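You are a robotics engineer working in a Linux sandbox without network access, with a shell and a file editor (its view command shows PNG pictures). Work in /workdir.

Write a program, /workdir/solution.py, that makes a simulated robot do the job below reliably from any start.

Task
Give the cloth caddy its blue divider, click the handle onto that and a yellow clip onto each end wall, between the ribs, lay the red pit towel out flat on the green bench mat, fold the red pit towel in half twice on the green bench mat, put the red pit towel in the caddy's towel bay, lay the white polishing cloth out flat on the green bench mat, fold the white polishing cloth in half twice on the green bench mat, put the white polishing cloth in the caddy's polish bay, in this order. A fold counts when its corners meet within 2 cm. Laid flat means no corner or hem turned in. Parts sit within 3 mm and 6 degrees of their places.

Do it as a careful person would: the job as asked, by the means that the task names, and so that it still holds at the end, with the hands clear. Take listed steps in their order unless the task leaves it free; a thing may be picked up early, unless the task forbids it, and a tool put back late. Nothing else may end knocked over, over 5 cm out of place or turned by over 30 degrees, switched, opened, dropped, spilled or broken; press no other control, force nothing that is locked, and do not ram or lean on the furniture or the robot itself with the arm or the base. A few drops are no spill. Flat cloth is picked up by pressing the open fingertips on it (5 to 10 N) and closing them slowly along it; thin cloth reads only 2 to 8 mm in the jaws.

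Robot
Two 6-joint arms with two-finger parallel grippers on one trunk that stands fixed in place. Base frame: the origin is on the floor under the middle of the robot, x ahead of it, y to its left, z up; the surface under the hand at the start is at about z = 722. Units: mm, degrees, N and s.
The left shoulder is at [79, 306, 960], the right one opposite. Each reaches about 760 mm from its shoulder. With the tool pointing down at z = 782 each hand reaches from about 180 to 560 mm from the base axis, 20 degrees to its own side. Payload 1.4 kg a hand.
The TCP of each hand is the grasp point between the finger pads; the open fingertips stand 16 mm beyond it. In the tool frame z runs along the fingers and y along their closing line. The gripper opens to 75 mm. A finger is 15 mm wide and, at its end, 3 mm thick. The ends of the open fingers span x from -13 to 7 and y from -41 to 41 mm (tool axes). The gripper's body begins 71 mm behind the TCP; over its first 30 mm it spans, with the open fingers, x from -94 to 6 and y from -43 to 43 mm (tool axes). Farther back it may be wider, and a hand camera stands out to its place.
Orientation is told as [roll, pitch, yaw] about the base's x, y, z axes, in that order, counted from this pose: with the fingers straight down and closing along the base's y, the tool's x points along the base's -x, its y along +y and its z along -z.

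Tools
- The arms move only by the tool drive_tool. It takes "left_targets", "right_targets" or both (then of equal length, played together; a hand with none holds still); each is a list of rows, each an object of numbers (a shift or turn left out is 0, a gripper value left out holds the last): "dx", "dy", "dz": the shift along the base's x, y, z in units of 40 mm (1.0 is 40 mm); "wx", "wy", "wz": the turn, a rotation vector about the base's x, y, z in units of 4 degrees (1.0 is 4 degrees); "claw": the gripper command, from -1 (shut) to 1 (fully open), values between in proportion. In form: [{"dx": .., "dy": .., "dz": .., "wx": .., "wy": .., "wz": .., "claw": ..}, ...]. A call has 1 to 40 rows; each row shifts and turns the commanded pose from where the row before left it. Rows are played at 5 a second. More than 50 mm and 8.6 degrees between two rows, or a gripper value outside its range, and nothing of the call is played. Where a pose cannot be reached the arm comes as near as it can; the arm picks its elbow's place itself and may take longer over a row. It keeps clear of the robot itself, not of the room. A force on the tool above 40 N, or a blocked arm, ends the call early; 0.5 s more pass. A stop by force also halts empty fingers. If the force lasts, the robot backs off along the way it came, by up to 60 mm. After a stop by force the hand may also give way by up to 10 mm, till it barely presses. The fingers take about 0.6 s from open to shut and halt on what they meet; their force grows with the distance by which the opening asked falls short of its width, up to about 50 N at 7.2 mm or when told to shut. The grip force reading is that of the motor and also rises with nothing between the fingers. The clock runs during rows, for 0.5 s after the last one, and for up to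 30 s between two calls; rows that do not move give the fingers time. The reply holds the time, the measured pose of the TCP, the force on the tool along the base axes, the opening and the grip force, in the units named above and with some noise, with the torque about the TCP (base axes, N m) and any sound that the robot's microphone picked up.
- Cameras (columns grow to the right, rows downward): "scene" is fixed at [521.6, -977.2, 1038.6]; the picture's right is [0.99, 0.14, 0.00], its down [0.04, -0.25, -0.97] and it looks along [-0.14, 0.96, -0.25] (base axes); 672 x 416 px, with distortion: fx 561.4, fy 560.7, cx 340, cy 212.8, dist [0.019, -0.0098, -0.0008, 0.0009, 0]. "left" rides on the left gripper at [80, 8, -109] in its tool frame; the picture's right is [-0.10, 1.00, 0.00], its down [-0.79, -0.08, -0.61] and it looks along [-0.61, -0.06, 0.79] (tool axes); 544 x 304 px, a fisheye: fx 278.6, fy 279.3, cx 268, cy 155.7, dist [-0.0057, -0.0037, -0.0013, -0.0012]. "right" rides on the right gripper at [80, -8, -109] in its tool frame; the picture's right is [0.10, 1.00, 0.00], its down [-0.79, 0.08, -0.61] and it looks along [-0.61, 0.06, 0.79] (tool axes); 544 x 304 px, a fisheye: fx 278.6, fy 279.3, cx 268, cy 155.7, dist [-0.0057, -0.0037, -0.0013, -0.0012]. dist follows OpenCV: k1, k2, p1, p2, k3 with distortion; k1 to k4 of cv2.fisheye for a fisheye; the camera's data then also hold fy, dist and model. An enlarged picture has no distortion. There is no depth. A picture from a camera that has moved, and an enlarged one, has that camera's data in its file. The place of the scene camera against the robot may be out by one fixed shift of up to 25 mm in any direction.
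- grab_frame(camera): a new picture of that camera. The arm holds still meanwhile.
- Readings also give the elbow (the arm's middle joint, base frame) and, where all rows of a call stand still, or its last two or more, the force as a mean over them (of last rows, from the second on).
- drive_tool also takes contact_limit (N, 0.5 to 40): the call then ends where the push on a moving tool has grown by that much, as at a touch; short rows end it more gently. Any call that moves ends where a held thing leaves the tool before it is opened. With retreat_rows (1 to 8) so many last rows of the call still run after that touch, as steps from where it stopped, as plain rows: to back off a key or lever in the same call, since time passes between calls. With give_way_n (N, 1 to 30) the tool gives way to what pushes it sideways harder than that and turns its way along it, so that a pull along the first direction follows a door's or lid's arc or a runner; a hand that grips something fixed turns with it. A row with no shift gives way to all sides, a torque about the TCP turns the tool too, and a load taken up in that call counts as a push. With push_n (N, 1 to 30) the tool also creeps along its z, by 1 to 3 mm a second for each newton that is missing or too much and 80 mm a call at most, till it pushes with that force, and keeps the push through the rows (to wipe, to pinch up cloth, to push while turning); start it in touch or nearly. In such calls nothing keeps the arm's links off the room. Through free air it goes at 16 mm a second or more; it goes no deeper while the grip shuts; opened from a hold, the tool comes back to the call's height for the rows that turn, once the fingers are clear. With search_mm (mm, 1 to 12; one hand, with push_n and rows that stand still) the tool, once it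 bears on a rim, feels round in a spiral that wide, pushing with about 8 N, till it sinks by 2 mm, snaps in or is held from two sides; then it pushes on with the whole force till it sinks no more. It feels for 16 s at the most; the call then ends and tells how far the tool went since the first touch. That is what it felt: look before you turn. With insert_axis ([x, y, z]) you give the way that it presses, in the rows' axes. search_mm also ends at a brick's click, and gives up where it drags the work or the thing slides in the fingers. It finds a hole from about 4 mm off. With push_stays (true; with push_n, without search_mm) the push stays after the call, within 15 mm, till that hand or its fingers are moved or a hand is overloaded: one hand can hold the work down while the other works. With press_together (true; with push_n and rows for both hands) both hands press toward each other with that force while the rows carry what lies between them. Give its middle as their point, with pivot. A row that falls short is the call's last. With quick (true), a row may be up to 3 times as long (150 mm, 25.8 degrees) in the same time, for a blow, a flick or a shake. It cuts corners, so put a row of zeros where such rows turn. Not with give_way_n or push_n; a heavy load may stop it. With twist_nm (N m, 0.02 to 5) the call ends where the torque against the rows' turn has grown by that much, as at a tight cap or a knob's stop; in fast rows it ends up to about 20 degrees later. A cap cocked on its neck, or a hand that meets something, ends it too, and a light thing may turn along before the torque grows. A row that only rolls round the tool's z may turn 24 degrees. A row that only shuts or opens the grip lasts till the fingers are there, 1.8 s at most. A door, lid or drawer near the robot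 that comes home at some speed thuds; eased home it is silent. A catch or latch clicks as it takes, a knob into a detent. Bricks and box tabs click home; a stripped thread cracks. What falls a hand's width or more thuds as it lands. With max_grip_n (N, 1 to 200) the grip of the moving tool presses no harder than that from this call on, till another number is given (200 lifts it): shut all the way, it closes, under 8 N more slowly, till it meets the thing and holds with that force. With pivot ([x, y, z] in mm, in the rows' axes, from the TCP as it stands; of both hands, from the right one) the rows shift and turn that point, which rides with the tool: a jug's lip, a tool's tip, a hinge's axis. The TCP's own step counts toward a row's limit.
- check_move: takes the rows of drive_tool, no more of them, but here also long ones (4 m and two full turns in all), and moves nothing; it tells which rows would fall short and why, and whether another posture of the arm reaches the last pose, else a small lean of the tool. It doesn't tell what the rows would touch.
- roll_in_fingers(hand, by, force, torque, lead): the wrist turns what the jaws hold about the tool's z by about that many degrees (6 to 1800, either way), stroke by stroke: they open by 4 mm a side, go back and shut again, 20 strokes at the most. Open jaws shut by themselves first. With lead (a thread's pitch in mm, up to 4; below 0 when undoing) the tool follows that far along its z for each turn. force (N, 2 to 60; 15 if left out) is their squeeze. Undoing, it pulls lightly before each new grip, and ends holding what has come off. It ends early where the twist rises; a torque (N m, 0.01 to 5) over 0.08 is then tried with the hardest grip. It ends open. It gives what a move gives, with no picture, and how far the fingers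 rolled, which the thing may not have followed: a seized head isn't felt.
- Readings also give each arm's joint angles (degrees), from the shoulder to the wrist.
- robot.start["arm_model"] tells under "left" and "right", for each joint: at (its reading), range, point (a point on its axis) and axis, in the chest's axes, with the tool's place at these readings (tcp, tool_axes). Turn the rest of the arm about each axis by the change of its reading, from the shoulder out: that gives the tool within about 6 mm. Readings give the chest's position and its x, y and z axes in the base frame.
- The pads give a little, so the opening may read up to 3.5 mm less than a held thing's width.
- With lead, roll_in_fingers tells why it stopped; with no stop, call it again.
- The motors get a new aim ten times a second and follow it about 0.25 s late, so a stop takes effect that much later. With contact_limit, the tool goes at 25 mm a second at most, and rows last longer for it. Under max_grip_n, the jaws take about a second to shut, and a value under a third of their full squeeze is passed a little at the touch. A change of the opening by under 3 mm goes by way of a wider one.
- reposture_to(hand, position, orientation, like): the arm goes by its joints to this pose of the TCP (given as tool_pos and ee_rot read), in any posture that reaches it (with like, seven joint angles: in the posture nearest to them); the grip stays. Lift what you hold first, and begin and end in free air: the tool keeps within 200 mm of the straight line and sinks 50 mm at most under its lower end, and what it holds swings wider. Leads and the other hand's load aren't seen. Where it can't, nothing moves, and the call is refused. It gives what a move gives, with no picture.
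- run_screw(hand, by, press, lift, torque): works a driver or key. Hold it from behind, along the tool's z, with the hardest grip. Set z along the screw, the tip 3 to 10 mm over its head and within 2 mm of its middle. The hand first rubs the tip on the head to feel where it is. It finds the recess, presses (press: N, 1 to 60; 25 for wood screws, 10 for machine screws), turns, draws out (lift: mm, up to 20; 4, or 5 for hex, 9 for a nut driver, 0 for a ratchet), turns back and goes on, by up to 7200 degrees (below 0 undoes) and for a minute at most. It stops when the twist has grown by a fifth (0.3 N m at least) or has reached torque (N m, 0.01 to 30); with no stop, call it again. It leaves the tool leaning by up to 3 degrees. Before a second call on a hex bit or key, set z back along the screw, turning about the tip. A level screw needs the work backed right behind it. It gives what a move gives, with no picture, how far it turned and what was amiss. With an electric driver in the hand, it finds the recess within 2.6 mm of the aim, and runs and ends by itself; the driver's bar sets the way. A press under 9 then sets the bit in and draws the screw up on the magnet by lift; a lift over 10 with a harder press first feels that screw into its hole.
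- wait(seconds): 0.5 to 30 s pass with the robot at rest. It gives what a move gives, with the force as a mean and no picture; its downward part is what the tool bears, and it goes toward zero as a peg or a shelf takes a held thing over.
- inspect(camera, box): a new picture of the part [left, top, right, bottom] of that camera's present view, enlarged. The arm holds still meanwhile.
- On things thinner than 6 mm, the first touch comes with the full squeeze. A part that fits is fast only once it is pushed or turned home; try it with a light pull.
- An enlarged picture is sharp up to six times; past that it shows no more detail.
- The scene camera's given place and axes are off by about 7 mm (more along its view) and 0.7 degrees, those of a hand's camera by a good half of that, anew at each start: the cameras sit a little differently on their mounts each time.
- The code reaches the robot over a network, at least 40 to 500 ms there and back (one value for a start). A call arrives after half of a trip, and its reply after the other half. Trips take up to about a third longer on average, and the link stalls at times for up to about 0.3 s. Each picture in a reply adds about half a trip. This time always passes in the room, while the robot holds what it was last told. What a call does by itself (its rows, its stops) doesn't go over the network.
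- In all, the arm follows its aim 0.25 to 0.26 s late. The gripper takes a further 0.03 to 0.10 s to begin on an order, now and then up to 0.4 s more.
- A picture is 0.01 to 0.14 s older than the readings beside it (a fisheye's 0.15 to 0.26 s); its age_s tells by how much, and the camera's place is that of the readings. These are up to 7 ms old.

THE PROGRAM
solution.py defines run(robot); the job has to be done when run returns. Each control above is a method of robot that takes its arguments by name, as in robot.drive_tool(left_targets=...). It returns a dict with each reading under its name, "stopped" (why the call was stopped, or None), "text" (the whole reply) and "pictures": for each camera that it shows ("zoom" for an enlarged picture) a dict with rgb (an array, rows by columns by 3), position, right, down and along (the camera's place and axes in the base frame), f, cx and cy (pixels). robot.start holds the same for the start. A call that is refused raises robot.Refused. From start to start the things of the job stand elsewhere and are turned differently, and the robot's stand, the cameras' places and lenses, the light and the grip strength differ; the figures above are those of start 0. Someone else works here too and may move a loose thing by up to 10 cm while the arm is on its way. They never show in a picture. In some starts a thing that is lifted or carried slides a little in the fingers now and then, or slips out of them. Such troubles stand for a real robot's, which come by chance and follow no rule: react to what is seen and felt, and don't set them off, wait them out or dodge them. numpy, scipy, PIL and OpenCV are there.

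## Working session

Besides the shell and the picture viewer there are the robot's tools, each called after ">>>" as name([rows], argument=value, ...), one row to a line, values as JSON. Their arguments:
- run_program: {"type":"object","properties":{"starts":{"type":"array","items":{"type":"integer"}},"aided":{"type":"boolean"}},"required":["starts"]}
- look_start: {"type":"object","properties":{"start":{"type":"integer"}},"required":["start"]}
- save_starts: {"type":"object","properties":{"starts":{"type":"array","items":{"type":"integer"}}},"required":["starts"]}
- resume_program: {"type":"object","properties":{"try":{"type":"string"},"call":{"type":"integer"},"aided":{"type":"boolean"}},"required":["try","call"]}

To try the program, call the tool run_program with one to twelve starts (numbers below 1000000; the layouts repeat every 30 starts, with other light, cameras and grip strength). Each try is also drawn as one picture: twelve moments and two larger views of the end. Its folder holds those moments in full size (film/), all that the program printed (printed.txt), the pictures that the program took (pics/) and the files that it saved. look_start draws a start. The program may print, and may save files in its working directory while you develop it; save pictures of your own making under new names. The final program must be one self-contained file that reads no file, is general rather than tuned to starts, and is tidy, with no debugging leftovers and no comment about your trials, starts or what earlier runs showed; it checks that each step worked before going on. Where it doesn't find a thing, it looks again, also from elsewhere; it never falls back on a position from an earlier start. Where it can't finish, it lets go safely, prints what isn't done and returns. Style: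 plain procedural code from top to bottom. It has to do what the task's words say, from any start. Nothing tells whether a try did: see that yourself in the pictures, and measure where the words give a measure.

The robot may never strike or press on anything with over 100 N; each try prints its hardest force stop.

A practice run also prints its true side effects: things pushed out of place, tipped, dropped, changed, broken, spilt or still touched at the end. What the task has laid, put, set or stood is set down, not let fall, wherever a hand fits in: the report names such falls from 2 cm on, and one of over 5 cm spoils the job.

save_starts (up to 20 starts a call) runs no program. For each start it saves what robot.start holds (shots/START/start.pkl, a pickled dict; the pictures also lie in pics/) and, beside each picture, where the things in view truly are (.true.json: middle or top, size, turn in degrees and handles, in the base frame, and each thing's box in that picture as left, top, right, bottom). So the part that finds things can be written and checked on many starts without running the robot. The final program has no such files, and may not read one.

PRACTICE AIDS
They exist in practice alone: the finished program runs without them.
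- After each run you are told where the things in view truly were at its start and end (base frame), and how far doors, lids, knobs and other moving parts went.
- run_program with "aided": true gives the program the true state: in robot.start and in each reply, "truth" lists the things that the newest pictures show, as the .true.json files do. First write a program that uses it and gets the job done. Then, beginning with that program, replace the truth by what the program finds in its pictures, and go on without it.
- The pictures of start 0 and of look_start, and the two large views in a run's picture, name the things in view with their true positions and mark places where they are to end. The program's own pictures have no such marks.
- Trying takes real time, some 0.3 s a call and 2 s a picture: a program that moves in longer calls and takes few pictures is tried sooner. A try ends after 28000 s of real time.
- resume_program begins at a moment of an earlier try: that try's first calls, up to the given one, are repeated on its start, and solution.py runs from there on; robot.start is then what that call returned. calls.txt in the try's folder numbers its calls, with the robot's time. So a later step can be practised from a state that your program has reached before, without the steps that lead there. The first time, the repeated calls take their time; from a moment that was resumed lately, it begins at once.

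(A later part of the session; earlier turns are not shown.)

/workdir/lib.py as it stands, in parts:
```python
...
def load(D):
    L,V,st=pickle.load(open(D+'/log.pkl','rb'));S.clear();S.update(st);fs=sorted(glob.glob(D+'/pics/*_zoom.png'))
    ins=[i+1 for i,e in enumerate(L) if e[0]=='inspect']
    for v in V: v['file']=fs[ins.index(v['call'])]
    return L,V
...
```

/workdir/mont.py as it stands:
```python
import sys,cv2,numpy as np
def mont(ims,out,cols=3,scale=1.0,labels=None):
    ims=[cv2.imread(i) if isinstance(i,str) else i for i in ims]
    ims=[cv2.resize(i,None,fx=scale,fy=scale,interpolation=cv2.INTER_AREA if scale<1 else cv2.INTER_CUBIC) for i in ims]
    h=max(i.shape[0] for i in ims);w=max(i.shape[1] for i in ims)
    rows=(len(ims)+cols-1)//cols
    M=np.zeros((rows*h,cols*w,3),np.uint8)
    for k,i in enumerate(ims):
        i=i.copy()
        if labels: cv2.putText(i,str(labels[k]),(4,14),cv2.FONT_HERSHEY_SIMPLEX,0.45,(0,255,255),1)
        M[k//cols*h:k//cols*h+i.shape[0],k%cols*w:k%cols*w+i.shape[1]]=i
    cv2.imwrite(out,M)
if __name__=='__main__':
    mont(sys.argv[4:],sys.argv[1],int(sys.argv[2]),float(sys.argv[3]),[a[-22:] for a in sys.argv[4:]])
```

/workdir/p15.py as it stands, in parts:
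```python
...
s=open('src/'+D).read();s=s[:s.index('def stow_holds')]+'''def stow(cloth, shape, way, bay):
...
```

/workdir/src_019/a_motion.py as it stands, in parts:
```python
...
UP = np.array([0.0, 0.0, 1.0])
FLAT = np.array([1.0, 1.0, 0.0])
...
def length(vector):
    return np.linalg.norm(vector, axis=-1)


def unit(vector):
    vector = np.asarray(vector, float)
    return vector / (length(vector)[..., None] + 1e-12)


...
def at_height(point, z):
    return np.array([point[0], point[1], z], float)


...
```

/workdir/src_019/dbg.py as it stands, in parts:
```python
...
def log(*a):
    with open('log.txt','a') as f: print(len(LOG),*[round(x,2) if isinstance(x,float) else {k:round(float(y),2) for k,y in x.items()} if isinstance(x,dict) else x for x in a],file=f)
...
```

```bash
cd /workdir; cat src/c_*.py
```

```text
# ---------------------------------------------------------------- finding the parts

SIZE = {'divider': np.array([171.0, 4.0, 62.0]), 'handle': np.array([82.0, 20.0, 20.0]), 'clip': np.array([36.0, 11.0, 18.0])}
COLOUR = {'divider': 'blue', 'handle': 'black', 'clip': 'yellow'}
PLATE, TAB = np.array([171.0, 4.0, 40.0]), np.array([70.0, 4.0, 22.0])
HOLDER = np.array([134.0, 44.0, 16.0])  # the block that the loose divider stands in
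BAY = {'polish': -89.0, 'towel': 89.0}


def part_edges(name):
    """A part's edges, drawn in a little for their rounding."""
    if name != 'divider':
        return box_edges(SIZE[name] - 0.55, np.zeros(3), 2.5, 2)
    plate, tab = box_edges(PLATE - 0.55, -11 * UP, 2, 3), box_edges(TAB - 0.55, 20 * UP, 2, 2)
    free = np.abs(plate[:, 0, 0]) > np.where(plate[:, 0, 2] > 0, 40, 66)
    return np.vstack([plate[free], tab[tab[:, 0, 2] > 12]])


def fit_part(views, name, pose, spread, span, axes=np.eye(3), pivot=None, colour=None):
    """Fits a part's pose to its outline. Spread: how far it may shift along and turn about the given axes.

    Gives the pose and the share of the outline in view that fits."""
    edges, images = part_edges(name), [tint(view, colour or COLOUR[name]) for view in views]
    basis = np.kron(np.eye(2), axes) * spread
    pivot = pose[0] if pivot is None else pivot
    state, fitted, share = np.zeros(7), pose, 0.0  # the seventh: by how much the whole outline looks wider
    for width, scale in narrowing(span):
        matches, outline_count = [], 0
        for view, image in zip(views, images):
            placed = placed_edges(fitted, edges)
            facing = ((view['camera'][0] - placed[:, :1]) * placed[:, 1:]).sum(2) > 0
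            outline = (facing[:, 0] != facing[:, 1]) & np.isfinite(sample(image, project(view, placed[:, :1]))[:, 0])
            found, pixels, normals = find_edges(view, image, placed, width)
            matches.append((view, edges[found & outline, 0], pixels[found & outline], normals[found & outline]))
            outline_count += outline.sum()
        for _ in range(3):
            normal, pull, fitting = np.eye(7), state.copy(), 0
            for view, points, pixels, normals in matches:
                residual, gradient = misfit(view, place(fitted, points), pixels, normals)
                jacobian = np.c_[by_motion(place(fitted, points), gradient, pivot) @ basis, 0.15 * length(gradient)]
                residual += jacobian[:, 6] * state[6]
                weighted = jacobian.T * weights(residual, 2 * scale) * 4
                normal, pull = normal + weighted @ jacobian, pull + weighted @ residual
                fitting += (np.abs(residual) < 2).sum()
            state -= np.linalg.solve(normal, pull)
            motion = basis @ state[:6]
            fitted = pivot + motion[:3] + turn(motion[3:]) @ (pose[0] - pivot), turn(motion[3:]) @ pose[1]
            share = fitting / max(outline_count, 20)
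    note_part(views, name, fitted, share)
    return fitted, share


def part_evidence(view, name, grid):
    """How much each point of a grid looks like a part, from -1 to 1."""
    pixels = project(view, grid)
    if name != 'handle':
        return np.sign(sample(tint(view, COLOUR[name]), pixels))
    light = sample(np.where(view['hidden'], np.nan, view['rgb'].mean(2)), pixels)
    around = cv2.morphologyEx(np.nan_to_num(light), cv2.MORPH_CLOSE, np.ones((35, 35)))
    evidence = np.clip((0.65 - light / (np.minimum(around, np.percentile(np.nan_to_num(light), 80)) + 1)) * 6, -1, 1)
    floor = local(frame('caddy'), sight_crossing(view, grid, FLOOR))
    on_label = (np.abs(np.abs(floor[..., 0] - 20) - 89) < LABEL[0] / 2 + 1) & (np.abs(floor[..., 1]) < LABEL[1] / 2 + 1)
    on_wall = over_caddy(view, grid, RIM, 0) != over_caddy(view, grid, FLOOR, -8)
    evidence[on_label | on_wall] = np.minimum(evidence[on_label | on_wall], 0.3)
    evidence[(sample(tint(view, 'grey'), pixels) < -0.1) | (sample(tint(view, 'not green'), pixels) < -0.1)] = -1
    return evidence


def spot_part(views, name, centre, radius, known):
    """Looks for an upright part around a point on the surface that it stands on. Gives its pose, or None."""
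    size = SIZE[name]
    grid = ground(centre + size[2] / 2 * UP, radius, 1.5 if radius < 120 else 3)
    layers = []
    for view in views:
        layers.append(np.nan_to_num(part_evidence(view, name, grid)))
        for other, other_size in known:
            layers[-1][sample(np.float32(cover(view, place(other, box_corners(other_size + 1)))), project(view, grid)) > 0.5] = -0.3
    pose, score = find_rectangle((np.mean(layers, 0) + np.max(layers, 0)) / 2, grid, size + [0, 16 * (name == 'divider'), 0], 8)
    note('spot', name, score)
    if score < 0.38:
        return None
    pose, share = fit_part(views, name, pose, np.array([8, 8, 0.5, 0.05, 0.05, 8]), 20 if name == 'divider' else 7)
    return pose if share > 0.45 else None


def find_parts(hand, name):
    """Finds the loose parts of one kind. Gives their poses, and the boxes of all loose parts seen near them."""
    polish, towel = (place(frame('caddy'), [BAY[bay], 0, FLOOR]) for bay in ('polish', 'towel'))
    mat = at_height(frame('mat')[0], MAT_TOP)
    places = [(polish, 90, (0, 60)), (polish, 90, (-60, 30)), (mat + [0, 90, 0], 170, (0,)), (towel, 90, (0, 40)), (polish, 200, (0, 60))]
    if name == 'divider':
        places = [(at_height(mat, FLOOR) + [x, y, 0], 200, (0,)) for x, y in ((160, 50), (160, -100), (0, 0), (160, 220))]
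    for centre, radius, spins in places:
        views = []
        for spin in spins:
            travel(hand, sight_pose(hand, centre, 170 + 0.7 * radius, spin, 30 * (name == 'divider'), 0.15 + 0.005 * abs(spin)), 75)
            views.append(look(hand))
            caddy_in_place(views[-1])
        views = [blanked(view, fitted_parts()) for view in views]
        boxes = []
        for kind in ('divider',) if name == 'divider' else ('clip', 'clip', 'handle')[:2 + (name == 'handle')]:
            pose = spot_part(views, kind, centre, radius, boxes + fitted_parts())
            boxes += [(pose, SIZE[kind])] if pose else []
        if any(size is SIZE[name] for _, size in boxes):
            return [pose for pose, size in boxes if size is SIZE[name]], boxes
    raise RuntimeError(f'no loose {name} was found standing upright')


# ---------------------------------------------------------------- choosing a grip

def grips(name):
    """The ways to hold a part: a cost, the tool's pose in the part's frame, and the width between the jaws."""
    if name == 'divider':
        options = [(abs(tilt - 36) / 10, [0, 0, 22], 90, tilt, [1, 0, 8], TAB[0]) for tilt in range(24, 52, 3)]
    else:
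        options = [(abs(tilt) / 10 + abs(shift) / 5, [shift, 0, 4], 0, tilt, [1, 0, 8], SIZE[name][1])
                   for tilt in range(-16, 33, 8) for shift in np.arange(-2, 3) * SIZE[name][0] / 8]
    if name == 'clip':
        options += [(2 + abs(tilt) / 10 + depth / 8, [0, 0, 9], 90, tilt, [2.5, 0, TIP[2] - depth], SIZE[name][0])
                    for tilt in [*range(-24, 32, 8), *range(32, 56, 2)] for depth in ((6, 11, 16) if tilt > 40 else (6,))]
    for cost, point, heading, tilt, pad, width in options:
        rotation = aim(UP, heading, tilt)[1]
        yield cost, (point - rotation @ pad, rotation), width


def hand_points(hand, gap):
    body = np.array([[x, y, -71] for x in np.linspace(-94, 6, 11) for y in np.linspace(-43, 43, 9)])
    camera = place(S['mount'][hand], box_corners([24] * 3, [0, 0, -15]))
    stalk = camera.mean(0) + [[-x, 0, 4] for x in range(0, 90, 6)]
    return np.vstack([finger_points(gap, -1), finger_points(gap, 1), body, camera, (camera[::2] + camera[1::2]) / 2, stalk])


def caddy_walls():
    boxes = [(centre, size) for side in (-1, 1) for centre, size in
             (([0, 90 * side], [368, 8]), ([180 * side, 0], [8, 188]), ([0, 80 * side], [12, 12]))]
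    return [(compose(frame('caddy'), (np.r_[centre, TABLE], np.eye(3))), np.r_[size, 2 * (RIM - TABLE)]) for centre, size in boxes]


def clearance(points, boxes):
    room = points[:, 2].min() - TABLE + 2
    for pose, size in boxes:
        beyond = np.abs(local(pose, points)) - size / 2
        room = min(room, (length(np.maximum(beyond, 0)) + np.minimum(beyond.max(1), 0)).min())
    return room


def awkwardness(hand, pose, points, boxes):
    """A cost that grows as a pose nears the limits of the arm or brings the hand close to something."""
    spare = min(reserve(hand, pose), reserve(hand, raised(pose, 35)) + 5)
    if spare < -5:
        return np.inf
    room = clearance(place(pose, points), boxes)
    if room >= 0 and pose[0][0] < 380:
        room = min(room, *(trunk_room(balls_at(hand, raised(pose, height))) for height in (0, 45)))
    return np.inf if room < 0 else max(0, 16 - spare) ** 2 / 50 + max(0, 9 - room) ** 2 / 5


def either_way(pose):
    return [pose, (pose[0], pose[1] @ yaw(180))]


def choose_carry(hand, name, source, target, loose, seat):
    """The best way for a hand to take a part from one pose to another."""
    best, shapes = {'cost': np.inf}, {}
    around = caddy_walls() + fitted_parts() + [box for box in loose if box[0] is not source]
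    for cost, grip, width in grips(name):
        gap = min(75, width + 15)
        if gap not in shapes:
            shapes[gap] = hand_points(hand, gap)
        body = shapes[gap] if grip[1][2, 2] < -0.8 or name == 'divider' else np.vstack([shapes[gap], np.linspace(TIP, S['mount'][hand][0], 20)[2:]])
        carry = {'hand': hand, 'name': name, 'size': SIZE[name], 'grip': grip, 'width': width, 'gap': gap, 'cost': cost}
        for key, pose, boxes in (('target', target, fitted_parts() if seat else around), ('source', source, around)):
            if carry['cost'] < best['cost']:
                costs = [awkwardness(hand, compose(way, grip), body, boxes) for way in either_way(pose)]
                carry.update({key: either_way(pose)[np.argmin(costs)], 'cost': carry['cost'] + min(costs)})
        if carry['cost'] < best['cost']:
            best = carry
    return best


def choose_carries(hand, name, sources, seat, loose, direct=True):
    """The carries that bring one of the parts to its seat: one, or two with a change of grip on the mat."""
    options = [(0 if direct else np.inf, [choose_carry(hand, name, source, seat, loose, True)]) for source in sources]
    if name != 'divider' and min(extra + carries[0]['cost'] for extra, carries in options) > 12:
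        spots = [(at_height(frame('mat')[0], MAT_TOP + SIZE[name][2] / 2) + [x, y, 0], yaw(angle))
                 for x in (-90, -20, 50, 110) for y in (120, 60, 0) for angle in range(0, 180, 20)]
        onward = [choose_carry(hand, name, spot, seat, loose, True) for spot in spots if all(length(spot[0] - box[0][0]) > 65 for box in loose)]
        options += [(2 + 3 * (helper != hand), [choose_carry(helper, name, source, last['source'], loose, False), last])
                    for last in sorted(onward, key=lambda carry: carry['cost'])[:24] if last['cost'] < np.inf
                    for helper in SIDE for source in sources]
    costs = [extra + sum(carry['cost'] for carry in carries) for extra, carries in options]
    if min(costs) == np.inf:
        raise RuntimeError(f'the {name} stands where it cannot be gripped')
    note_carries(options[np.argmin(costs)][1])
    return options[np.argmin(costs)][1]


# ---------------------------------------------------------------- fitting the parts

ENTRY = {'divider': 40.0, 'handle': 10.0, 'clip': 14.0}  # how far above its seat a part first meets the caddy or the divider
SEARCH = [(0, 0), (0, 0), (-1.8, -1), (1.8, 1), (0, 0), (-1.8, 1.8), (1.8, -1.8), (-3.3, -1.5), (3.3, 1.5), (0, -2.5), (0, 2.5)]


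def seat_of(name, end=0):
    height = {'divider': FLOOR + 31, 'handle': FLOOR + 62, 'clip': RIM - 5}[name]
    return compose(frame('caddy'), (np.array([177.5 * end, 0, height]), yaw(90)))


def as_felt(view, pose):
    """Corrects a pose found in a view by what the arm's model is off by there."""
    return compose(true_pose(view['hand'], view['read'], errors_of(view['hand'])), compose(invert(view['tool']), pose))


def holds(carry):
    return -4.5 < opening(carry['hand']) - carry['width'] < 1.5


def let_go(hand, gap):
    """Opens the hand where it stands and draws it back."""
    relax(hand)
    plan(hand, claw=opening(hand), rows=1)
    plan(hand, claw=gap, rows=2)
    pause(hand, 2)
    back = raised((place(goal(hand), [0, 0, -10]), goal(hand)[1]), 5)
    plan(hand, back, step=8)
    plan(hand, raised(back, 30), step=15)
    if not play():
        plan(hand, raised(back, 30), gap, step=12)
        play()
    S['held'].pop(hand, None)
    loosen('caddy', 2)


def pick(carry):
    """Grips a part and lifts it. Tells whether the hand has it."""
    hand, name = carry['hand'], carry['name']
    depth = SIZE[name][2] / 2 - place(carry['grip'], [7, 0, TIP[2]])[2]
    change_to(hand)
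    travel(hand, raised(compose(carry['source'], carry['grip']), depth + 26), carry['gap'])
    for glance in range(4):
        view = look(hand)
        locate(view)
        source, share = fit_part([blanked(view, fitted_parts())], name, carry['source'], np.array([1.5, 1.5, 0.3, 0.1, 0.1, 3]), 12)
        if share < (0.25 if name == 'handle' else 0.4):
            if not glance:
                return False
            break
        pose = as_felt(view, compose(source, carry['grip']))
        if not glance:
            hover(hand, raised(pose, depth), 9)
        if line_up(hand, raised(pose, depth), tolerance=1.0 if name == 'divider' else 1.7) and glance:
            break
    note_truth('before grip', name, compose(invert(frame('caddy')), source), tips(hand) - place(pose, TIP))
    dip(hand, max(2, tips(hand)[2] - place(pose, TIP)[2] - depth + 2), 2)
    plan(hand, pose, step=5)
    for _ in range(2):
        if not play() or tool(hand)[0][2] - pose[0][2] < 2.2:
            break
        dip(hand, min(7, tool(hand)[0][2] - pose[0][2]), 2)
    arrived = play() and tool(hand)[0][2] - pose[0][2] < min(4.5, depth - 2)
    note('at grip', tips(hand) - place(pose, TIP), S['reply'][hand + '_wrist_force'])
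    if arrived:
        plan(hand, claw=carry['width'] - 3, rows=4)
        plan(hand, claw=0, rows=1)
        pause(hand, 1)
        play()
    note('closed', opening(hand))
    if not arrived or not holds(carry):
        let_go(hand, carry['gap'])
        return False
    S['held'][hand] = carry
    carry['grip'] = carry['picked'] = place(carry['grip'], local(pose, tool(hand)[0]) * [1, 0, 1]), carry['grip'][1]
    plan(hand, raised(pose, 20), step=6)
    plan(hand, raised(pose, 90 if name == 'divider' else 55), step=20)
    play()
    return still_holds(carry)


def still_holds(carry):
    if not holds(carry):
        S['held'].pop(carry['hand'], None)
    return holds(carry)


def lower(hand, pose, force=0.0):
    """Goes down to a pose in short stages for as long as the hand follows. Gives the height that is left."""
    left = tool(hand)[0][2] - pose[0][2]
    for _ in range(8):
        before = left
        plan(hand, raised(pose, max(-1, left - 10)), rows=4, push=-force * UP)
        play()
        left = tool(hand)[0][2] - pose[0][2]
        note('lower', force, tool(hand)[0] - pose[0], S['reply'][hand + '_wrist_force'])
        if left < 1.5 or before - left < 3:
            break
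    return left


def measure_hold(carry, view, colour=None):
    """Finds how the part sits in the fingers: as it was picked up, or else slid from where it last showed."""
    for grip, spread in ((carry['picked'], [1.2, 0.7, 0.8, 1, 2, 1]), (carry['grip'], [4, 1, 4, 1.5, 10, 1.5])):
        pose, share = fit_part([view], carry['name'], compose(view['tool'], invert(grip)), np.array(spread), 32,
                               view['tool'][1], place(view['tool'], [0, 0, 8]), colour)
        if share > 0.42:
            carry['grip'] = compose(invert(pose), view['tool'])
            return


def set_down(carry):
    hand = carry['hand']
    travel(hand, raised(compose(carry['target'], carry['grip']), 20))
    measure_hold(carry, look(hand, FINGERS), 'not green' if carry['name'] == 'handle' else None)
    plan(hand, raised(compose(carry['target'], carry['grip']), -1), step=4)
    play()
    let_go(hand, carry['gap'])


def engaged(carry, pose):
    """Whether the held part has entered its seat, rather than resting on it or passing beside it."""
    off = local(compose(pose, invert(carry['grip'])), compose(tool(carry['hand']), invert(carry['grip']))[0])
    return off[2] < ENTRY[carry['name']] - 4 and abs(off[1]) < 4.5


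def line_up_over(carry, seat):
    """Lines the held part up over a seat by sight. Gives the tool's pose for the seat, or None if the caddy had moved away."""
    hand, entry = carry['hand'], ENTRY[carry['name']]
    for glance in range(5):
        view = look(hand, WIDE)
        if not caddy_in_place(view):
            return None
        pose = as_felt(view, compose(compose(frame('caddy'), seat), carry['grip']))
        if not glance:
            hover(hand, raised(pose, entry), 7)
        if line_up(hand, raised(pose, entry), local(carry['grip'], -carry['size'][2] / 2 * UP)) and glance:
            break
    return pose


def insert(carry):
    """Puts the held part into its seat and lets go of it. Tells whether it got that far."""
    hand, name, entry = carry['hand'], carry['name'], ENTRY[carry['name']]
    seat, snaps = compose(invert(frame('caddy')), carry['target']), S['snaps']
    for index, offset in enumerate(SEARCH):
        if name == 'handle' and index % 4 == 0:  # it is too glossy to be measured against the caddy
            travel(hand, sight_pose(hand, place(frame('mat'), [-50, 60, MAT_TOP]), 200, slant=0.5))
            measure_hold(carry, look(hand, FINGERS), 'not green')
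        travel(hand, raised(compose(compose(frame('caddy'), seat), carry['grip']), entry + 16), height=CLEAR + 25 * (name == 'divider'))
        if name != 'handle':
            measure_hold(carry, look(hand, AHEAD if name == 'divider' else FINGERS))
        pose = line_up_over(carry, shifted(seat, np.r_[offset, 0]))
        if not still_holds(carry):
            return False
        if not pose:
            continue
        note_truth('above', name, seat, tips(hand) - place(pose, TIP) + np.r_[offset, 0])
        dip(hand, tool(hand)[0][2] - pose[0][2] - entry + 6, 4)
        play()
        note_truth('dipped', name, seat, tips(hand) - place(pose, TIP) + np.r_[offset, 0])
        left = lower(hand, pose)
        for force in (5,) if name == 'divider' else (7, 13):
            if engaged(carry, pose) and S['snaps'] == snaps:
                left = lower(hand, pose, force)
                note_truth('pushed', name, seat, tips(hand) - place(pose, TIP))
        if S['snaps'] > snaps or engaged(carry, pose) and left < 12:
            let_go(hand, carry['gap'])
            note_truth('released', name, seat, 0)
            return True
        relax(hand)
        plan(hand, raised(tool(hand), entry + 14 - left), step=8)
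        play()
        loosen('caddy', 2)
    raise RuntimeError(f'the {name} does not go into its place')


def press_home(hand, name, part, force):
    """Presses on a part's top with the shut fingers."""
    top = part[0] + SIZE[name][2] / 2 * UP
    poses = [aim(top, heading, tilt) for tilt in range(0, 58, 3) for heading in outward(hand, top) + np.array([0, -15, 15, 30])]
    shape = hand_points(hand, 0)
    pose = min(poses, key=lambda pose: awkwardness(hand, pose, shape, fitted_parts() if name == 'clip' else []) + 10 * pose[1][2, 2])
    touch = np.array([np.interp(-pose[1][2, 0], [0, 0.2], [1, 6]), 0, TIP[2]])
    pose = top - pose[1] @ touch, pose[1]
    travel(hand, raised(pose, 20), 0)
    hover(hand, pose, 8)
    line_up(hand, pose, touch, 1.2)
    dip(hand, tool(hand)[0][2] - pose[0][2] + 2, 3)
    plan(hand, rows=4, push=-force * UP)
    play()
    note('press', tool(hand)[0] - pose[0], S['reply'][hand + '_wrist_force'])
    plan(hand, rows=2, push=np.zeros(3))
    plan(hand, raised(pose, 40), step=15)
    play()
    loosen('caddy', 2)


def inspect_seat(name, end):
    """Looks at a part's seat from two sides. Gives the part's pose there, or None if it doesn't show."""
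    views = []
    change_to('left')
    for spin in (-60, 20):
        travel('left', sight_pose('left', seat_of(name, end)[0], 200, spin, 10), 75)
        views.append(look('left'))
        caddy_in_place(views[-1])
    fits = [fit_part(views, name, raised(seat_of(name, end), lift), np.array([1.5, 1.5, 5, 2, 2, 1]), 7) for lift in (0, 6)]
    pose, share = max(fits, key=lambda fit: fit[1])
    return pose if share > 0.35 else None


def made_fast(name, end, snaps):
    """Makes sure that an inserted part is home: by its snap, or else by sight and by pressing on it."""
    for force in (10, 16, 22, 0):
        if S['snaps'] > snaps:
            return True
        pose = inspect_seat(name, end)
        if not pose:
            return False
        home = length(pose[0] - seat_of(name, end)[0]) < 2.5 and pose[1][2, 2] > np.cos(np.radians(3 if name == 'divider' else 5))
        if home and (name == 'divider' or not force):
            return True
        if force:
            press_home('left', name, pose, force)
            note_truth('pressed', name, compose(invert(frame('caddy')), seat_of(name, end)), 0)
    return length(pose[0] - seat_of(name, end)[0]) < 4


def clear_way():
    """Moves the loose parts that the divider would land on to the mat."""
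    for _ in range(6):
        change_to('left')
        _, loose = find_parts('left', 'handle')
        spans = [local(frame('caddy'), place(pose, box_corners(size)))[:, 0] for pose, size in loose]
        blocking = [box for box, span in zip(loose, spans) if span.min() < 11 and span.max() > -11]
        if not blocking:
            return
        name = 'clip' if blocking[0][1] is SIZE['clip'] else 'handle'
        carry = choose_carries('left', name, [blocking[0][0]], seat_of(name, name == 'clip'), loose, False)[0]
        if pick(carry):
            set_down(carry)
    raise RuntimeError("a loose part stays in the divider's way")


def mount(hand, name, end=0):
    """Finds a loose part and fits it to the caddy."""
    for _ in range(5):
        change_to(hand)
        sources, loose = find_parts(hand, name)
        if name == 'divider':
            S.setdefault('holder', ((at_height(sources[0][0], TABLE + HOLDER[2] / 2), sources[0][1]), HOLDER))
        carries = choose_carries(hand, name, sources, seat_of(name, end), loose)
        if len(carries) == 2:
            if not pick(carries[0]):
                continue
            set_down(carries[0])
        snaps = S['snaps']
        if pick(carries[-1]) and insert(carries[-1]) and made_fast(name, end, snaps):
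            seat = compose(invert(frame('caddy')), seat_of(name, end))
            S['fitted'] += [(raised(seat, -11), PLATE), (raised(seat, 20), TAB)] if name == 'divider' else [(seat, SIZE[name])]
            return
    raise RuntimeError(f'the {name} could not be picked up and fitted')
```

```bash
cd /workdir; cat mock.py; cat lib.py; cat cl.sh cs.sh; cat t60.py t64.py
```

```text
"""Dry run of solution.py against a kinematic stand-in with a crude renderer (no physics)."""
import sys,os,pickle,json,time,copy,traceback,numpy as np,cv2
from scipy.spatial.transform import Rotation as Rot
M={};exec(open('/workdir/src/a_motion.py').read()+open('/workdir/src/b_vision.py').read(),M);globals().update({k:v for k,v in M.items() if k[0]!='_'})
class Robot:
    class Refused(Exception): pass
    def __init__(s,n):
        s.start=pickle.load(open(f'/workdir/shots/{n%30}/start.pkl','rb'));th={};s.rng=np.random.default_rng(n)
        for c in ['scene','left','right']:
            for t in json.load(open(f'/workdir/shots/{n%30}/pics/000_{c}.true.json'))['things']: th[(t['name'],str(t.get('centre')))]=t
        s.start['truth']=list(th.values());s.st={k:copy.deepcopy(v) for k,v in s.start.items() if k!='pictures'};s.st['text']='';s.n=0;s.low=1e9;s.lim={};s.near={}
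        s.cmd={h:(np.array(s.st[h+'_tool_pos']),Rot.from_euler('xyz',s.st[h+'_ee_rot'],degrees=True).as_matrix()@DOWN) for h in SIDE}
        s.q={h:inverse(h,s.cmd[h]) for h in SIDE};s.err={h:ARM_GUESS+ARM_SPREAD*s.rng.normal(size=21)*.8 for h in SIDE}
        s.mount={h:compose(invert(s.cmd[h]),picture_pose(s.start['pictures'][h])) for h in SIDE}
        T={t['name']:t for t in s.st['truth']};s.T=T;s.cad=np.array(T['cloth caddy']['centre'])*FLAT;s.mat=s.cad+[-25,-268,0]
        s.parts=[dict(name=t['name'],pose=(np.array(t['centre']),yaw(t['yaw'])),size=np.array(t['size']),held=None) for t in s.st['truth'] if t['name'] in('blue divider','carrying handle','yellow label clip')]
        s.cloth={k:np.array(T[k]['corners'])*FLAT+726*UP for k in('red pit towel','white polishing cloth') if k in T};s.hold={};s.done={k:0 for k in s.cloth}
    def true(s,h): return compose(base_error(h,s.err[h]),forward(h,s.q[h]+joint_error(s.err[h],s.q[h])-PLAY*np.tanh((inverse(h,s.cmd[h])-s.q[h])/.3)))
    def room(s,h):
        t=s.true(h);r=place(t,TIP)[2]-724.5+40*(s.st[h+'_opening']<2)
        for P in s.parts:
            if P['held'] and P['held'][0]==h:
                c=compose(t,P['held'][1])[0];x,y,_=abs(c-s.cad);k=P['name'][0]
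                r=min(r,c[2]-(757 if k=='b' else 788 if k=='c' and x<6 and y<20 else 761 if k=='y' and x>160 and y<20 else 733))
        if len(s.hold)==2:
            d=length(place(s.true('left'),TIP)-place(s.true('right'),TIP));s.d0=getattr(s,'d0',None) or d;r=min(r,s.d0+4-d+(99 if getattr(s,'long',0) and s.row<s.rows-5 else 0))
        else: s.d0=None
        return r
    def upd(s):
        for P,t in zip(s.parts,[t for t in s.st['truth'] if t['name'] in('blue divider','carrying handle','yellow label clip')]): t['centre']=P['pose'][0].tolist();t['yaw']=bearing(P['pose'][1][:,0])
    def reply(s): s.upd();s.n+=1;assert s.n<3000;return dict(copy.deepcopy(s.st),pictures={})
    def wait(s,seconds): s.st['time_s']+=seconds;return s.reply()
    def reposture_to(s,hand,position,orientation,like=None):
        s.cmd[hand]=(np.array(position),Rot.from_euler('xyz',orientation,degrees=True).as_matrix()@DOWN);return s.drive_tool(**{hand+'_targets':[{}]})
    def relay(s,k):
        s.done[k]+=1;a=129;who=[x.name for x in traceback.extract_stack()];m=s.mat[:2]+[np.clip(418-s.mat[0],-24,24),8];o=.5
        l,r=(place(s.true(h),TIP) for h in SIDE);sq=np.array([[-a,a],[a,a],[a,-a],[-a,-a]])
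        if 'drape' in who: R=yaw(bearing(l-r)-90);b=a if length(l-r)>170 else a/2-2;p=((l+r)/2+np.array([[-30,b,0],[96,b,0],[96,-b,0],[-30,-b,0]])@R.T)[:,:2]
        elif 'fold_over' in who: p=sq/2+r[:2]+[12,-19]
        elif 'stow' in who:
            t=min(l,r,key=lambda t:t[2]);p=sq/2.05+(s.mat[:2]+[-20,20] if t[1]<s.mat[1]+165 else s.cad[:2]+[89 if k[0]=='r' else -89,0])
        elif 'pull_in' in who or 'drag_out' in who: p=np.array([[-130,60],[-70,60],[-50,130],[110,-60],[60,-110]])+m
        elif 'spread' in who: p=(sq+np.roll([[22,0],[0,0],[0,0],[12,0]],0,0))@yaw(90*s.rng.integers(4)+5)[:2,:2]+m+[s.rng.choice([-20,20]),0];s.w=0
        else: s.w=getattr(s,'w',0)+1;p=sq+m if s.w>1 else s.cloth[k][:,:2]
        s.cloth[k]=np.c_[p,[727]*len(p)];s.T[k]['own_corners']=s.cloth[k][:4].tolist();s.T[k]['lies_open']=o
    def drive_tool(s,**k):
        ns={len(k[h+'_targets']) for h in SIDE if h+'_targets' in k};assert len(ns)==1 and 1<=min(ns)<=40,ns
        s.st['text']='';s.long=min(ns)>8;s.d0=getattr(s,'d0',None);json.dumps(k,allow_nan=False);q=3 if k.get('quick') else 1
        for i in range(min(ns)):
          s.row,s.rows=i,min(ns)
          for h in SIDE:
            if h+'_targets' not in k: continue
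            r=k[h+'_targets'][i]
            d=40*np.array([r.get(a,0) for a in('dx','dy','dz')],float);w=4*np.array([r.get(a,0) for a in('wx','wy','wz')],float)
            assert np.linalg.norm(d)<=50*q and np.linalg.norm(w)<=8.6*q and abs(r.get('claw',0))<=1,(d,w)
            s.cmd[h]=(s.cmd[h][0]+d,turn(w)@s.cmd[h][1]);c=inverse(h,s.cmd[h]);b=(DEAD_BAND-PLAY)*s.rng.uniform(.9,1.2,6)
            if (c<JOINT_LOW-[5,5,12,5,5,5]).any() or (c>JOINT_HIGH+3.9).any(): s.lim.setdefault('>'.join([x.name for x in traceback.extract_stack()][3:-4]),(s.n,h,c.round().tolist()))
            q0=s.q[h].copy();q1=np.clip(q0,c-b,c+b);r0=s.room(h)
            for a_ in np.arange(1,11)/10 if r0<60 else [1]:
                s.q[h]=q0+a_*(q1-q0)
                if s.room(h)<min(0,r0)-1e-9: a_-=.1;s.q[h]=q0+a_*(q1-q0);break
            if a_<1:
                for P in s.parts:
                    if P['held'] and P['name'][0]!='b' and P['pose'][0][2]>750 and not P.get('snap') and s.st[h+'_opening']<30: P['snap']=1;s.st['text']='heard: snap'
            p,R=forward(h,s.q[h]);t=s.true(h);tip=place(t,TIP);s.low=min(s.low,tip[2])
            s.st[h+'_tool_pos']=list(p.round(1));s.st[h+'_ee_rot']=list(Rot.from_matrix(R@DOWN).as_euler('xyz',degrees=True).round(1))
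            if 'claw' in r:
                g=37.5*(r['claw']+1)
                for P in s.parts:
                    wd=abs(t[1][:,1]@P['pose'][1]).round()@np.minimum(P['size'],70)
                    if P['held'] and P['held'][0]==h:
                        if g>wd: P['held']=None
                        else: g=wd-1;P['pose']=compose(t,P['held'][1])
                    elif g<wd<=s.st[h+'_opening'] and (abs(local(P['pose'],tip))<P['size']/2+6).all(): P['held']=(h,compose(invert(t),P['pose']));g=wd-1
                if g<3 and h not in s.hold and s.st[h+'_opening']>=3 and tip[2]<740:
                    for n_,C in s.cloth.items():
                        if cv2.pointPolygonTest(np.float32(C[:,:2]),tuple(map(float,tip[:2])),True)>-25: s.hold[h]=n_
                if h in s.hold:
                    if g>8:
                        n_=s.hold.pop(h)
                        if not s.hold: s.relay(n_)
                    else: g=3
                s.st[h+'_opening']=g;s.st[h+'_grasp_force']=20.*(h in s.hold)
          B={h:arm_balls(h,inverse(h,s.cmd[h])) for h in SIDE};who='>'.join([x.name for x in traceback.extract_stack()][3:-4])
          for nm,val,lim in(('arms',arms_apart(B['left'],B['right']).min(),14),('beam',min(map(trunk_room,B.values())),5)):
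            if val<s.near.get((nm,who),(lim,))[0]: s.near[nm,who]=(round(val),s.n+1,i)
        s.st['time_s']+=.2*min(ns)+.8
        w=[x.name for x in traceback.extract_stack()]
        if w[-5]=='draw_along' and 'tidy' in w: s.relay(min(s.cloth,key=lambda k:length((s.cloth[k].mean(0)-s.mat)*FLAT)))
        if 'search_mm' in k: s.cmd={h:forward(h,s.q[h]) if h+'_targets' in k else s.cmd[h] for h in SIDE}
        return s.reply()
    def grab_frame(s,camera): s.n+=1;return dict(stopped=None,text='',truth=s.st['truth'],pictures={camera:s.start['pictures'][camera]})
    def inspect(s,camera,box):
        h=camera;s.n+=1;s.st['time_s']+=.4
        if h=='scene': return dict(stopped=None,text='',truth=s.st['truth'],pictures={'zoom':s.start['pictures'][h]})
        a=(np.array([[x,y] for x in np.linspace(box[0],box[2],3) for y in np.linspace(box[1],box[3],3)])-[268,155.7])/278.6;r=length(a)[:,None]+1e-9;a=a/r*np.tan(r)
        f=544/np.ptp(a,axis=0).max();c=272-f*(a.max(0)+a.min(0))/2;e=s.err[h];t=s.true(h)
        v=dict(camera=compose(t,(s.mount[h][0]+e[6:9],turn(e[9:12])@s.mount[h][1])),f=f*3,centre=(c-.4)*3+1);im=np.full((1632,1632,3),190,np.uint8)
        def draw(P,col,hull=True):
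            P=np.array(P,float)
            if hull: P=(P[:,None,None]+(P[None,:,None]-P[:,None,None])*np.linspace(0,1,30)[:,None]).reshape(-1,3);P=P[local(v['camera'],P)[:,2]>15]
            if len(P)>2: u=project(v,P).round().astype(np.int32);cv2.fillPoly(im,[cv2.convexHull(u) if hull else u],col)
        draw(box_corners([700,1800,0],s.mat+[155,200,722]),(205,170,115));draw(box_corners([320,330,0],s.mat+724*UP),(85,145,112))
        draw(box_corners(CADDY,s.cad+743.8*UP),(165,168,172))
        for x in(-69,109): draw(box_corners(LABEL,s.cad+[x,0,726.6]),(70,70,72))
        draw(box_corners([40,130,4],s.cad+[165,-193,724]),(130,130,132))
        for n_,C in s.cloth.items(): draw(C,(205,75,68) if n_[0]=='r' else (215,215,210),False)
        for P in sorted(s.parts,key=lambda P:-length(P['pose'][0]-v['camera'][0])):
            if P['name'][0]=='b': [draw(place(P['pose'],b),(30,165,210)) for b in(box_corners([171,4,40],[0,0,-11]),box_corners([70,4,22],[0,0,20]))]
            else: draw(place(P['pose'],box_corners(P['size']-.6)),(45,44,43) if P['name'][0]=='c' else (235,205,45))
        for sd in(-1,1): draw(place(t,finger_points(s.st[h+'_opening'],sd)[::1][[0,2,15,17,-1,-3,-16,-18]]*[1,1,1]-np.array([[0,0,0],[0,sd*1.4,0]]+[[0,0,0]]*2+[[0,sd*12,0],[0,0,0],[0,sd*12,0],[0,0,0]])),(65,65,63))
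        im=cv2.GaussianBlur(cv2.resize(im,(544,544),interpolation=cv2.INTER_AREA),(0,0),.7);cv2.imwrite('pics/%03d_zoom.png'%s.n,im[...,::-1])
        p,R=compose(forward(h,s.q[h]),s.mount[h])
        return dict(stopped=None,text='',truth=s.st['truth'],pictures={'zoom':dict(rgb=im,position=p,right=R[:,0],down=R[:,1],along=R[:,2],f=f,cx=c[0],cy=c[1])})
for n in map(int,sys.argv[1:]):
    d=f'/tmp/mock_start{n}';os.system(f'rm -rf {d}; mkdir -p {d}/pics');os.chdir(d);G={'__name__':'solution'};t=time.time()
    exec(compile(open('/workdir/solution.py').read(),'/workdir/solution.py','exec'),G);r=Robot(n)
    try: G['run'](r)
    except Exception: traceback.print_exc()
    print(n,'calls',r.n,'sim s',round(r.st['time_s']),'lowest',round(r.low),'cpu',round(time.time()-t,1),list(r.lim.items())[:2],r.near,flush=True);os.system('grep -B3 Error log.txt|grep -v "\\^"|tail -3')
import glob,pickle,os,sys,json
from mont import mont
exec(''.join(open(f).read() for f in sorted(glob.glob('/workdir/src/[a-d]_*.py'))))
np.set_printoptions(suppress=True,linewidth=200,precision=1,floatmode='fixed')
def load(D):
    L,V,st=pickle.load(open(D+'/log.pkl','rb'));S.clear();S.update(st);fs=sorted(glob.glob(D+'/pics/*_zoom.png'))
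    ins=[i+1 for i,e in enumerate(L) if e[0]=='inspect']
    for v in V: v['file']=fs[ins.index(v['call'])]
    return L,V
def full(v):
    v=dict(v,rgb=cv2.imread(v['file'])[...,::-1].astype(np.float32));S['calibration']=v['cal'].copy()
    v['hidden']=cover(v,place(v['tool'],box_corners([100,130,40],[-42,0,-82])))
    for s in(-1,1): v['hidden']|=cover(v,place(v['tool'],finger_points(v['gap'],s,1.2)))
    return v
def dots(im,v,P,col,r=1):
    for u in project(v,np.reshape(P,(-1,3))):
        if abs(u).max()<2000: cv2.circle(im,tuple((u*8).round().astype(int).tolist()),int(r*8),col,-1,cv2.LINE_AA,3)
def overlay(v):
    v=full(v);im=cv2.imread(v['file'])
    for n,c,e in LANDMARKS: e=placed_edges(frame(n),e);dots(im,v,e[in_sight(v,c,e),0],(0,0,255),.7)
    cv2.drawContours(im,cv2.findContours(np.uint8(v['hidden']),0,1)[0],-1,(255,0,255))
    for n,p in v.get('parts',[]): dots(im,v,placed_edges(p,part_edges(n))[:,0],(255,0,0) if n!='divider' else (0,255,255),.7)
    return im
#!/bin/bash
# compact cloth log
grep -v "locate\|fingertips\| lifted \|hardest press" runs/$1/log.txt | sed -e 's/ hand out of reach, approached as far as the arm can: row [0-9]* (/ OOR /g; s/the arm would meet the //g; s/lay_flat>//; s/, /,/g' | cut -c1-${2:-150}
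#!/bin/bash
# very compact cloth log: ./cs.sh batch starts...
b=$1; shift
for s in $@; do echo "== $s"; grep -E "=====|  true|--- op|spread|tidy|FLAT|would not|EXC|stow|over bay|Error" runs/${b}_start$s/log.txt | grep -v TEXT | sed -E 's/own \[\[.*\]\] d/d/; s/; the commanded pose.*//; s/ +/ /g; s/true open//; s/\.0 / /g; s/, /,/g; s/--- op [0-9]+ [0-9.]+/op/; s/^[0-9]+ (op|spread|tidy|FLAT|stow)/\1/' | cut -c1-90 | awk '/^[0-9]/{printf "\n%s", $0; next} {printf " | %s", $0}'; echo; done
from lib import *
# top-down maps at given calls: batch start:call ...
ims=[];names=[];cache={}
R=float(sys.argv[2]);cols=int(sys.argv[3])
for a in sys.argv[4:]:
    s,cs=a.split(':');d=f'runs/{sys.argv[1]}_start{s}';L,Vs=load(d)
    for c in cs.split(','):
        k=[i for i,v in enumerate(Vs) if 'cloth' in v and v['call']<=int(c)][-1];cl=Vs[k]['cloth'];v=full(Vs[k])
        m=at_height(cl['outline'].mean(0),730);n=1800//cols;g=ground(m,R,2*R/n).transpose(1,0,2)[::-1,::-1][:n,:n]
        im=np.ascontiguousarray(np.uint8(np.nan_to_num(sample(v['rgb'],project(v,g))))[...,::-1])
        for p in cl['own']: p=sight_crossing(v,p,730);cv2.circle(im,(int(n/2-(p-m)[1]*n/2/R),int(n/2-(p-m)[0]*n/2/R)),3,(255,0,0),-1)
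        ims.append(im);names.append('%s:%s %.2f %d'%(s,c,cl['truth']['lies_open'],cl['truth']['top_z']))
while len(ims)%cols: ims.append(ims[0]*0);names.append('')
mont(ims,'/workdir/v/a.png',cols,1,names)
from lib import *
import re
def cases(b):
    for d in sorted(glob.glob(f'runs/{b}_start*')):
        L,Vs=load(d)
        for i,v in enumerate(Vs[:-1]):
            if 'cloth' in v and 'cal' in v and 'stack' in Vs[i+1]['who'] and 'look_closer' in Vs[i+1]['who']:
                c=v['cloth'];o=np.array(c['own'])
                if length((o[:,None]-o)*FLAT).max()>50: continue
                j=i+1
                while j+1<len(Vs) and 'look_closer' in Vs[j+1]['who']: j+=1
                shape=map_cloth(full(v),c,at_height(c['outline'].mean(0),MAT_TOP+1+2*c['layer']))
                yield d[14:]+':%d'%v['call'],full(Vs[j]),shape,c,o[np.argsort(o[:,2])]
if __name__=='__main__':
    ims=[]
    for name,v,shape,c,o in cases('019'):
        cs=four_sides(shape,yaw(16)[:,0])[0];k=length(cs-o.mean(0)).argmin();u=unit(cs[(k+1)%4]-cs[k]);n=np.cross(UP,u)
        org=at_height(cs[k],MAT_TOP+3*c['layer']);a=np.arange(-20,55,1/3)
        g=org+a[None,:,None]*n+a[:,None,None]*u
        px=project(v,g).astype(np.float32);im=cv2.remap(v['rgb'],px[...,0],px[...,1],cv2.INTER_CUBIC)
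        l=im[...,0];m=np.median(l[150:,150:]);e=np.clip(160+(np.log(l.clip(1))-np.log(m))*(300 if c['colour']=='red' else 600),0,255).astype(np.uint8);e=cv2.cvtColor(e,8)
        for p,col in zip(o,((255,0,0),(0,255,0),(0,255,255),(0,0,255))):
            q=sight_crossing(v,p,org[2])-org;cv2.circle(e,(int((q@n+20)*3),int((q@u+20)*3)),2,col,-1)
        cv2.putText(e,'%s %s'%(name,c['colour'][0]),(100,215),0,.45,(0,255,255));ims.append(e)
    print(len(ims),v['rgb'].shape,v['f']);ims=ims[:32]
    while len(ims)%8: ims.append(ims[0]*0)
    cv2.imwrite('v/a.png',np.vstack([np.hstack(ims[i:i+8]) for i in range(0,len(ims),8)]))
```

```bash
cd /workdir; cat > t66.py <<'E'
from lib import *
import collections
T=collections.defaultdict(lambda:np.zeros(4))
for d in sorted(glob.glob(f'runs/{sys.argv[1]}_start*')):
    L,Vs=load(d);t=0
    for e in L:
        w=e[4].split('>');w=[x for x in w if x not in('send','do','lay_flat')];k='>'.join(w[-2:])+':'+e[0][:4]
        t2=e[2].get('time_s',t);rows=len(e[1].get('left_targets',e[1].get('right_targets',[])))
        T[k]+=[1,t2-t,rows*.2,e[5]];t=t2
    print(d[-3:],open(d+'/log.txt').read().split('\n')[-2],end=' | ')
print();tot=sum(T.values());print('total',tot)
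for k,v in sorted(T.items(),key=lambda x:-x[1][3])[:22]: print(k.ljust(45),int(v[0]),'sim',round(v[1]/v[0],1),'rows',round(v[2]/v[0],1),'real',round(v[3]/v[0],1),'share',round(100*v[3]/tot[3],1))
E
python3 t66.py 019; cat t65.py
```

```text
120 276 END sim 627.4 real 1663.27 cpu 19.57 | 121 296 END sim 583.2 real 1601.87 cpu 20.15 | 122 217 END sim 538.9 real 1408.41 cpu 13.22 | 123 403 END sim 833.1 real 2134.29 cpu 22.92 | 124 288 END sim 613.9 real 1681.26 cpu 23.14 | 126 339 END sim 641.2 real 1713.83 cpu 18.83 | 127 315 END sim 755.7 real 2027.05 cpu 23.36 | 130 290 END sim 666.2 real 1638.29 cpu 17.73 | 131 270 END sim 613.4 real 1629.6 cpu 19.02 | 137 328 END sim 779.5 real 2019.89 cpu 21.13 | 144 249 END sim 551.6 real 1512.65 cpu 14.4 | 145 230 END sim 633.4 real 1629.29 cpu 17.52 | 
total [ 3501.0  7837.5  4975.0 20449.8]
lay>carried:driv                              89 sim 6.3 rows 5.4 real 27.5 share 12.0
pull_out>draw_along:driv                      454 sim 1.4 rows 0.7 real 4.9 share 10.9
push_in>draw_along:driv                       368 sim 1.3 rows 0.6 real 5.1 share 9.2
spread>pinch_up:driv                          122 sim 2.7 rows 1.8 real 12.5 share 7.5
push_edge>draw_along:driv                     396 sim 1.3 rows 0.5 real 3.2 share 6.2
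draw_along>approach:driv                      179 sim 5.8 rows 4.3 real 6.2 share 5.4
smooth_out>drop_cloth:driv                    69 sim 4.0 rows 3.1 real 15.5 share 5.2
drape>pinch_up:driv                           72 sim 3.9 rows 1.8 real 14.5 share 5.1
spread>stretch:driv                           72 sim 2.6 rows 1.7 real 11.8 share 4.2
pinch_up>approach:driv                        106 sim 6.6 rows 4.7 real 7.7 share 4.0
press_on>line_up:driv                         260 sim 1.1 rows 0.3 real 2.8 share 3.6
tidy>see_cloth:driv                           115 sim 4.4 rows 3.6 real 4.6 share 2.6
drape>drop_cloth:driv                         25 sim 6.6 rows 1.8 real 20.9 share 2.6
see_cloth:driv                                118 sim 3.9 rows 3.0 real 4.1 share 2.4
square_up>draw_along:driv                     95 sim 1.3 rows 0.5 real 4.3 share 2.0
survey>calibrate_on:driv                      108 sim 3.9 rows 2.6 real 3.4 share 1.8
pull_in>pinch_up:driv                         24 sim 2.6 rows 1.8 real 12.1 share 1.4
see_cloth:insp                                118 sim 0.0 rows 0.0 real 2.4 share 1.4
tidy>see_cloth:insp                           115 sim 0.0 rows 0.0 real 2.4 share 1.4
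survey>calibrate_on:insp                      108 sim 0.0 rows 0.0 real 2.3 share 1.2
pull_in>carried:driv                          12 sim 3.6 rows 2.8 real 19.3 share 1.1
square_up>see_cloth:driv                      46 sim 4.4 rows 3.6 real 4.3 share 1.0
import re,glob,sys,numpy as np
np.set_printoptions(suppress=True,linewidth=200,precision=0,floatmode='fixed')
for col in ('red','white'):
    E=[]
    for d in sorted(glob.glob(f'runs/{sys.argv[1]}_start*')):
        c=''
        for l in open(d+'/log.txt'):
            if '===== fold ' in l: c=l.split()[3]
            if 'HEMS' in l and c==col:
                x=np.array([[float(y) for y in m.split()] for m in re.findall(r'\[([^]]*)\]',l)]);e=(x[[0,2]]-x[3:5]).ravel();E.append(e)
                if abs(e).max()>7: print(d[14:],l.split()[0],col,'true',x[3:5].ravel(),'err',e)
    print(col,len(E),'median',np.median(E,0).round(1).tolist(),'mad',(1.5*np.median(abs(E-np.median(E,0)),0)).round(1).tolist())
```

```bash
cd /workdir; cat > t67.py <<'E'
from lib import *
# corner tracks through fold_over
for b in sys.argv[1:]:
  for d in sorted(glob.glob(f'runs/{b}_start*')):
    try: L,Vs=load(d)
    except Exception as e: continue
    idx=[i for i,e in enumerate(L) if 'fold_over' in e[4]]
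    groups=np.split(idx,np.where(np.diff(idx)>1)[0]+1) if idx else []
    for g in groups:
        v=[v for v in Vs if 'cloth' in v and v['call']<=g[0]+1][-1];n=v['cloth']['name']
        def oc(i):
            t=[t for t in L[i][2].get('truth',[]) if t['name']==n];return np.array(t[0]['own_corners']) if t else None
        o0=oc(g[0]);o1=oc(min(g[-1]+2,len(L)-1))
        if o0 is None or o1 is None: continue
        mv=np.argsort(-length((o1-o0)*FLAT));m=sorted(mv[:2],key=lambda i:-o0[i,2]);s=sorted(mv[2:],key=lambda i:o0[i,2]);order=s+m
        w=unit((o0[s].mean(0)-o0[m].mean(0))*FLAT);out=np.cross(w,UP);out*=np.sign((o0.mean(0)+v['cloth']['own'].mean(0)-np.mean(v['cloth']['truth']['own_corners'],0)-v['cloth']['outline'].mean(0))@out);B=np.c_[w,out,UP]
        f=lambda o:' '.join('(%d,%d,%d)'%tuple(p) for p in ((o[order]-at_height(o0[s[0]],724))@B).round())
        print(d[5:],n[0],g[0],'before',f(o0),'| held',f(oc(g[-2])),'| after',f(o1))
E
python3 t67.py 013 014 015 016 017 018
```

```text
015_start63 w 87 before (0,0,1) (7,-8,5) (-251,-4,3) (-258,-4,1) | held (-1,-1,1) (-3,4,4) (-36,-8,45) (-40,-5,33) | after (-1,-1,1) (-2,2,2) (-4,4,22) (-25,5,22)
015_start68 w 175 before (0,0,1) (-6,-12,17) (-257,-5,2) (-258,-7,1) | held (0,0,1) (-19,-2,17) (-37,-7,42) (-45,-9,36) | after (0,0,1) (-17,-1,14) (7,3,16) (-23,-2,30)
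015_start70 w 151 before (0,0,7) (14,-2,7) (-256,-15,2) (-245,13,2) | held (-3,1,8) (14,-3,8) (-38,-25,25) (-55,-8,38) | after (-2,0,6) (14,-2,6) (-17,-25,24) (-16,5,16)
015_start85 w 203 before (0,0,1) (-2,-5,12) (-249,7,12) (-252,-12,9) | held (0,0,1) (-10,1,13) (-50,2,31) (-31,-19,32) | after (0,0,1) (-9,-4,11) (-34,3,27) (-20,-21,25)
```

```bash
cd /workdir; python3 - <<'E'
from lib import *
import collections
for b in '007 008 009 010 011 012 013 014 016 017 018'.split():
    c=collections.Counter()
    for d in sorted(glob.glob(f'runs/{b}_start*')):
        try: L,_,_=pickle.load(open(d+'/log.pkl','rb'))
        except Exception as e: continue
        for e in L:
            if len(e)>4 and 'fold' in str(e[4]): c['>'.join(str(e[4]).split('>')[:3])]+=1
    print(b,dict(c))
E
```

```text
007 {}
008 {}
009 {'first_fold>fold_by_ridge>pinch_up': 6, 'first_fold>fold_by_ridge': 2, 'first_fold>fold_by_ridge>note_cloth': 2, 'first_fold>fold_by_ridge>drop_cloth': 2, 'second_fold>fold_by_ridge>pinch_up': 11, 'first_fold>fold_by_hem>pinch_up': 5, 'first_fold>fold_by_hem>drop_cloth': 1, 'second_fold>fold_by_hem>pinch_up': 3, 'second_fold>fold_by_hem>drop_cloth': 1, 'second_fold>fold_by_ridge': 1, 'second_fold>fold_by_ridge>note_cloth': 1, 'second_fold>fold_by_ridge>drop_cloth': 1}
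010 {}
011 {'first_fold>fold_by_hem>pinch_up': 22, 'first_fold>fold_by_hem>carried': 4, 'first_fold>fold_by_hem>note_scene': 4, 'first_fold>fold_by_hem>smooth_out': 4, 'second_fold>fold_by_ridge>pinch_up': 5, 'second_fold>fold_by_ridge': 1, 'second_fold>fold_by_ridge>note_cloth': 1, 'second_fold>fold_by_ridge>lay': 1, 'second_fold>fold_by_ridge>drop_cloth': 1, 'second_fold>fold_by_hem>pinch_up': 26, 'second_fold>fold_by_hem>carried': 6, 'second_fold>fold_by_hem>note_scene': 6, 'second_fold>fold_by_hem>smooth_out': 6, 'first_fold>fold_by_ridge>pinch_up': 9, 'first_fold>fold_by_ridge': 3, 'first_fold>fold_by_ridge>note_cloth': 3, 'first_fold>fold_by_ridge>lay': 3, 'first_fold>fold_by_ridge>drop_cloth': 3}
012 {'do>fold>pinch_up': 393, 'do>fold>lay': 26, 'do>fold>drop_cloth': 18, 'do>fold_over>pinch_up': 12, 'do>fold_over>carried': 4, 'do>fold_over>drop_cloth': 4}
013 {}
014 {}
016 {}
017 {}
018 {'do>first_fold>drape': 193, 'do>second_fold>drape': 152}
```

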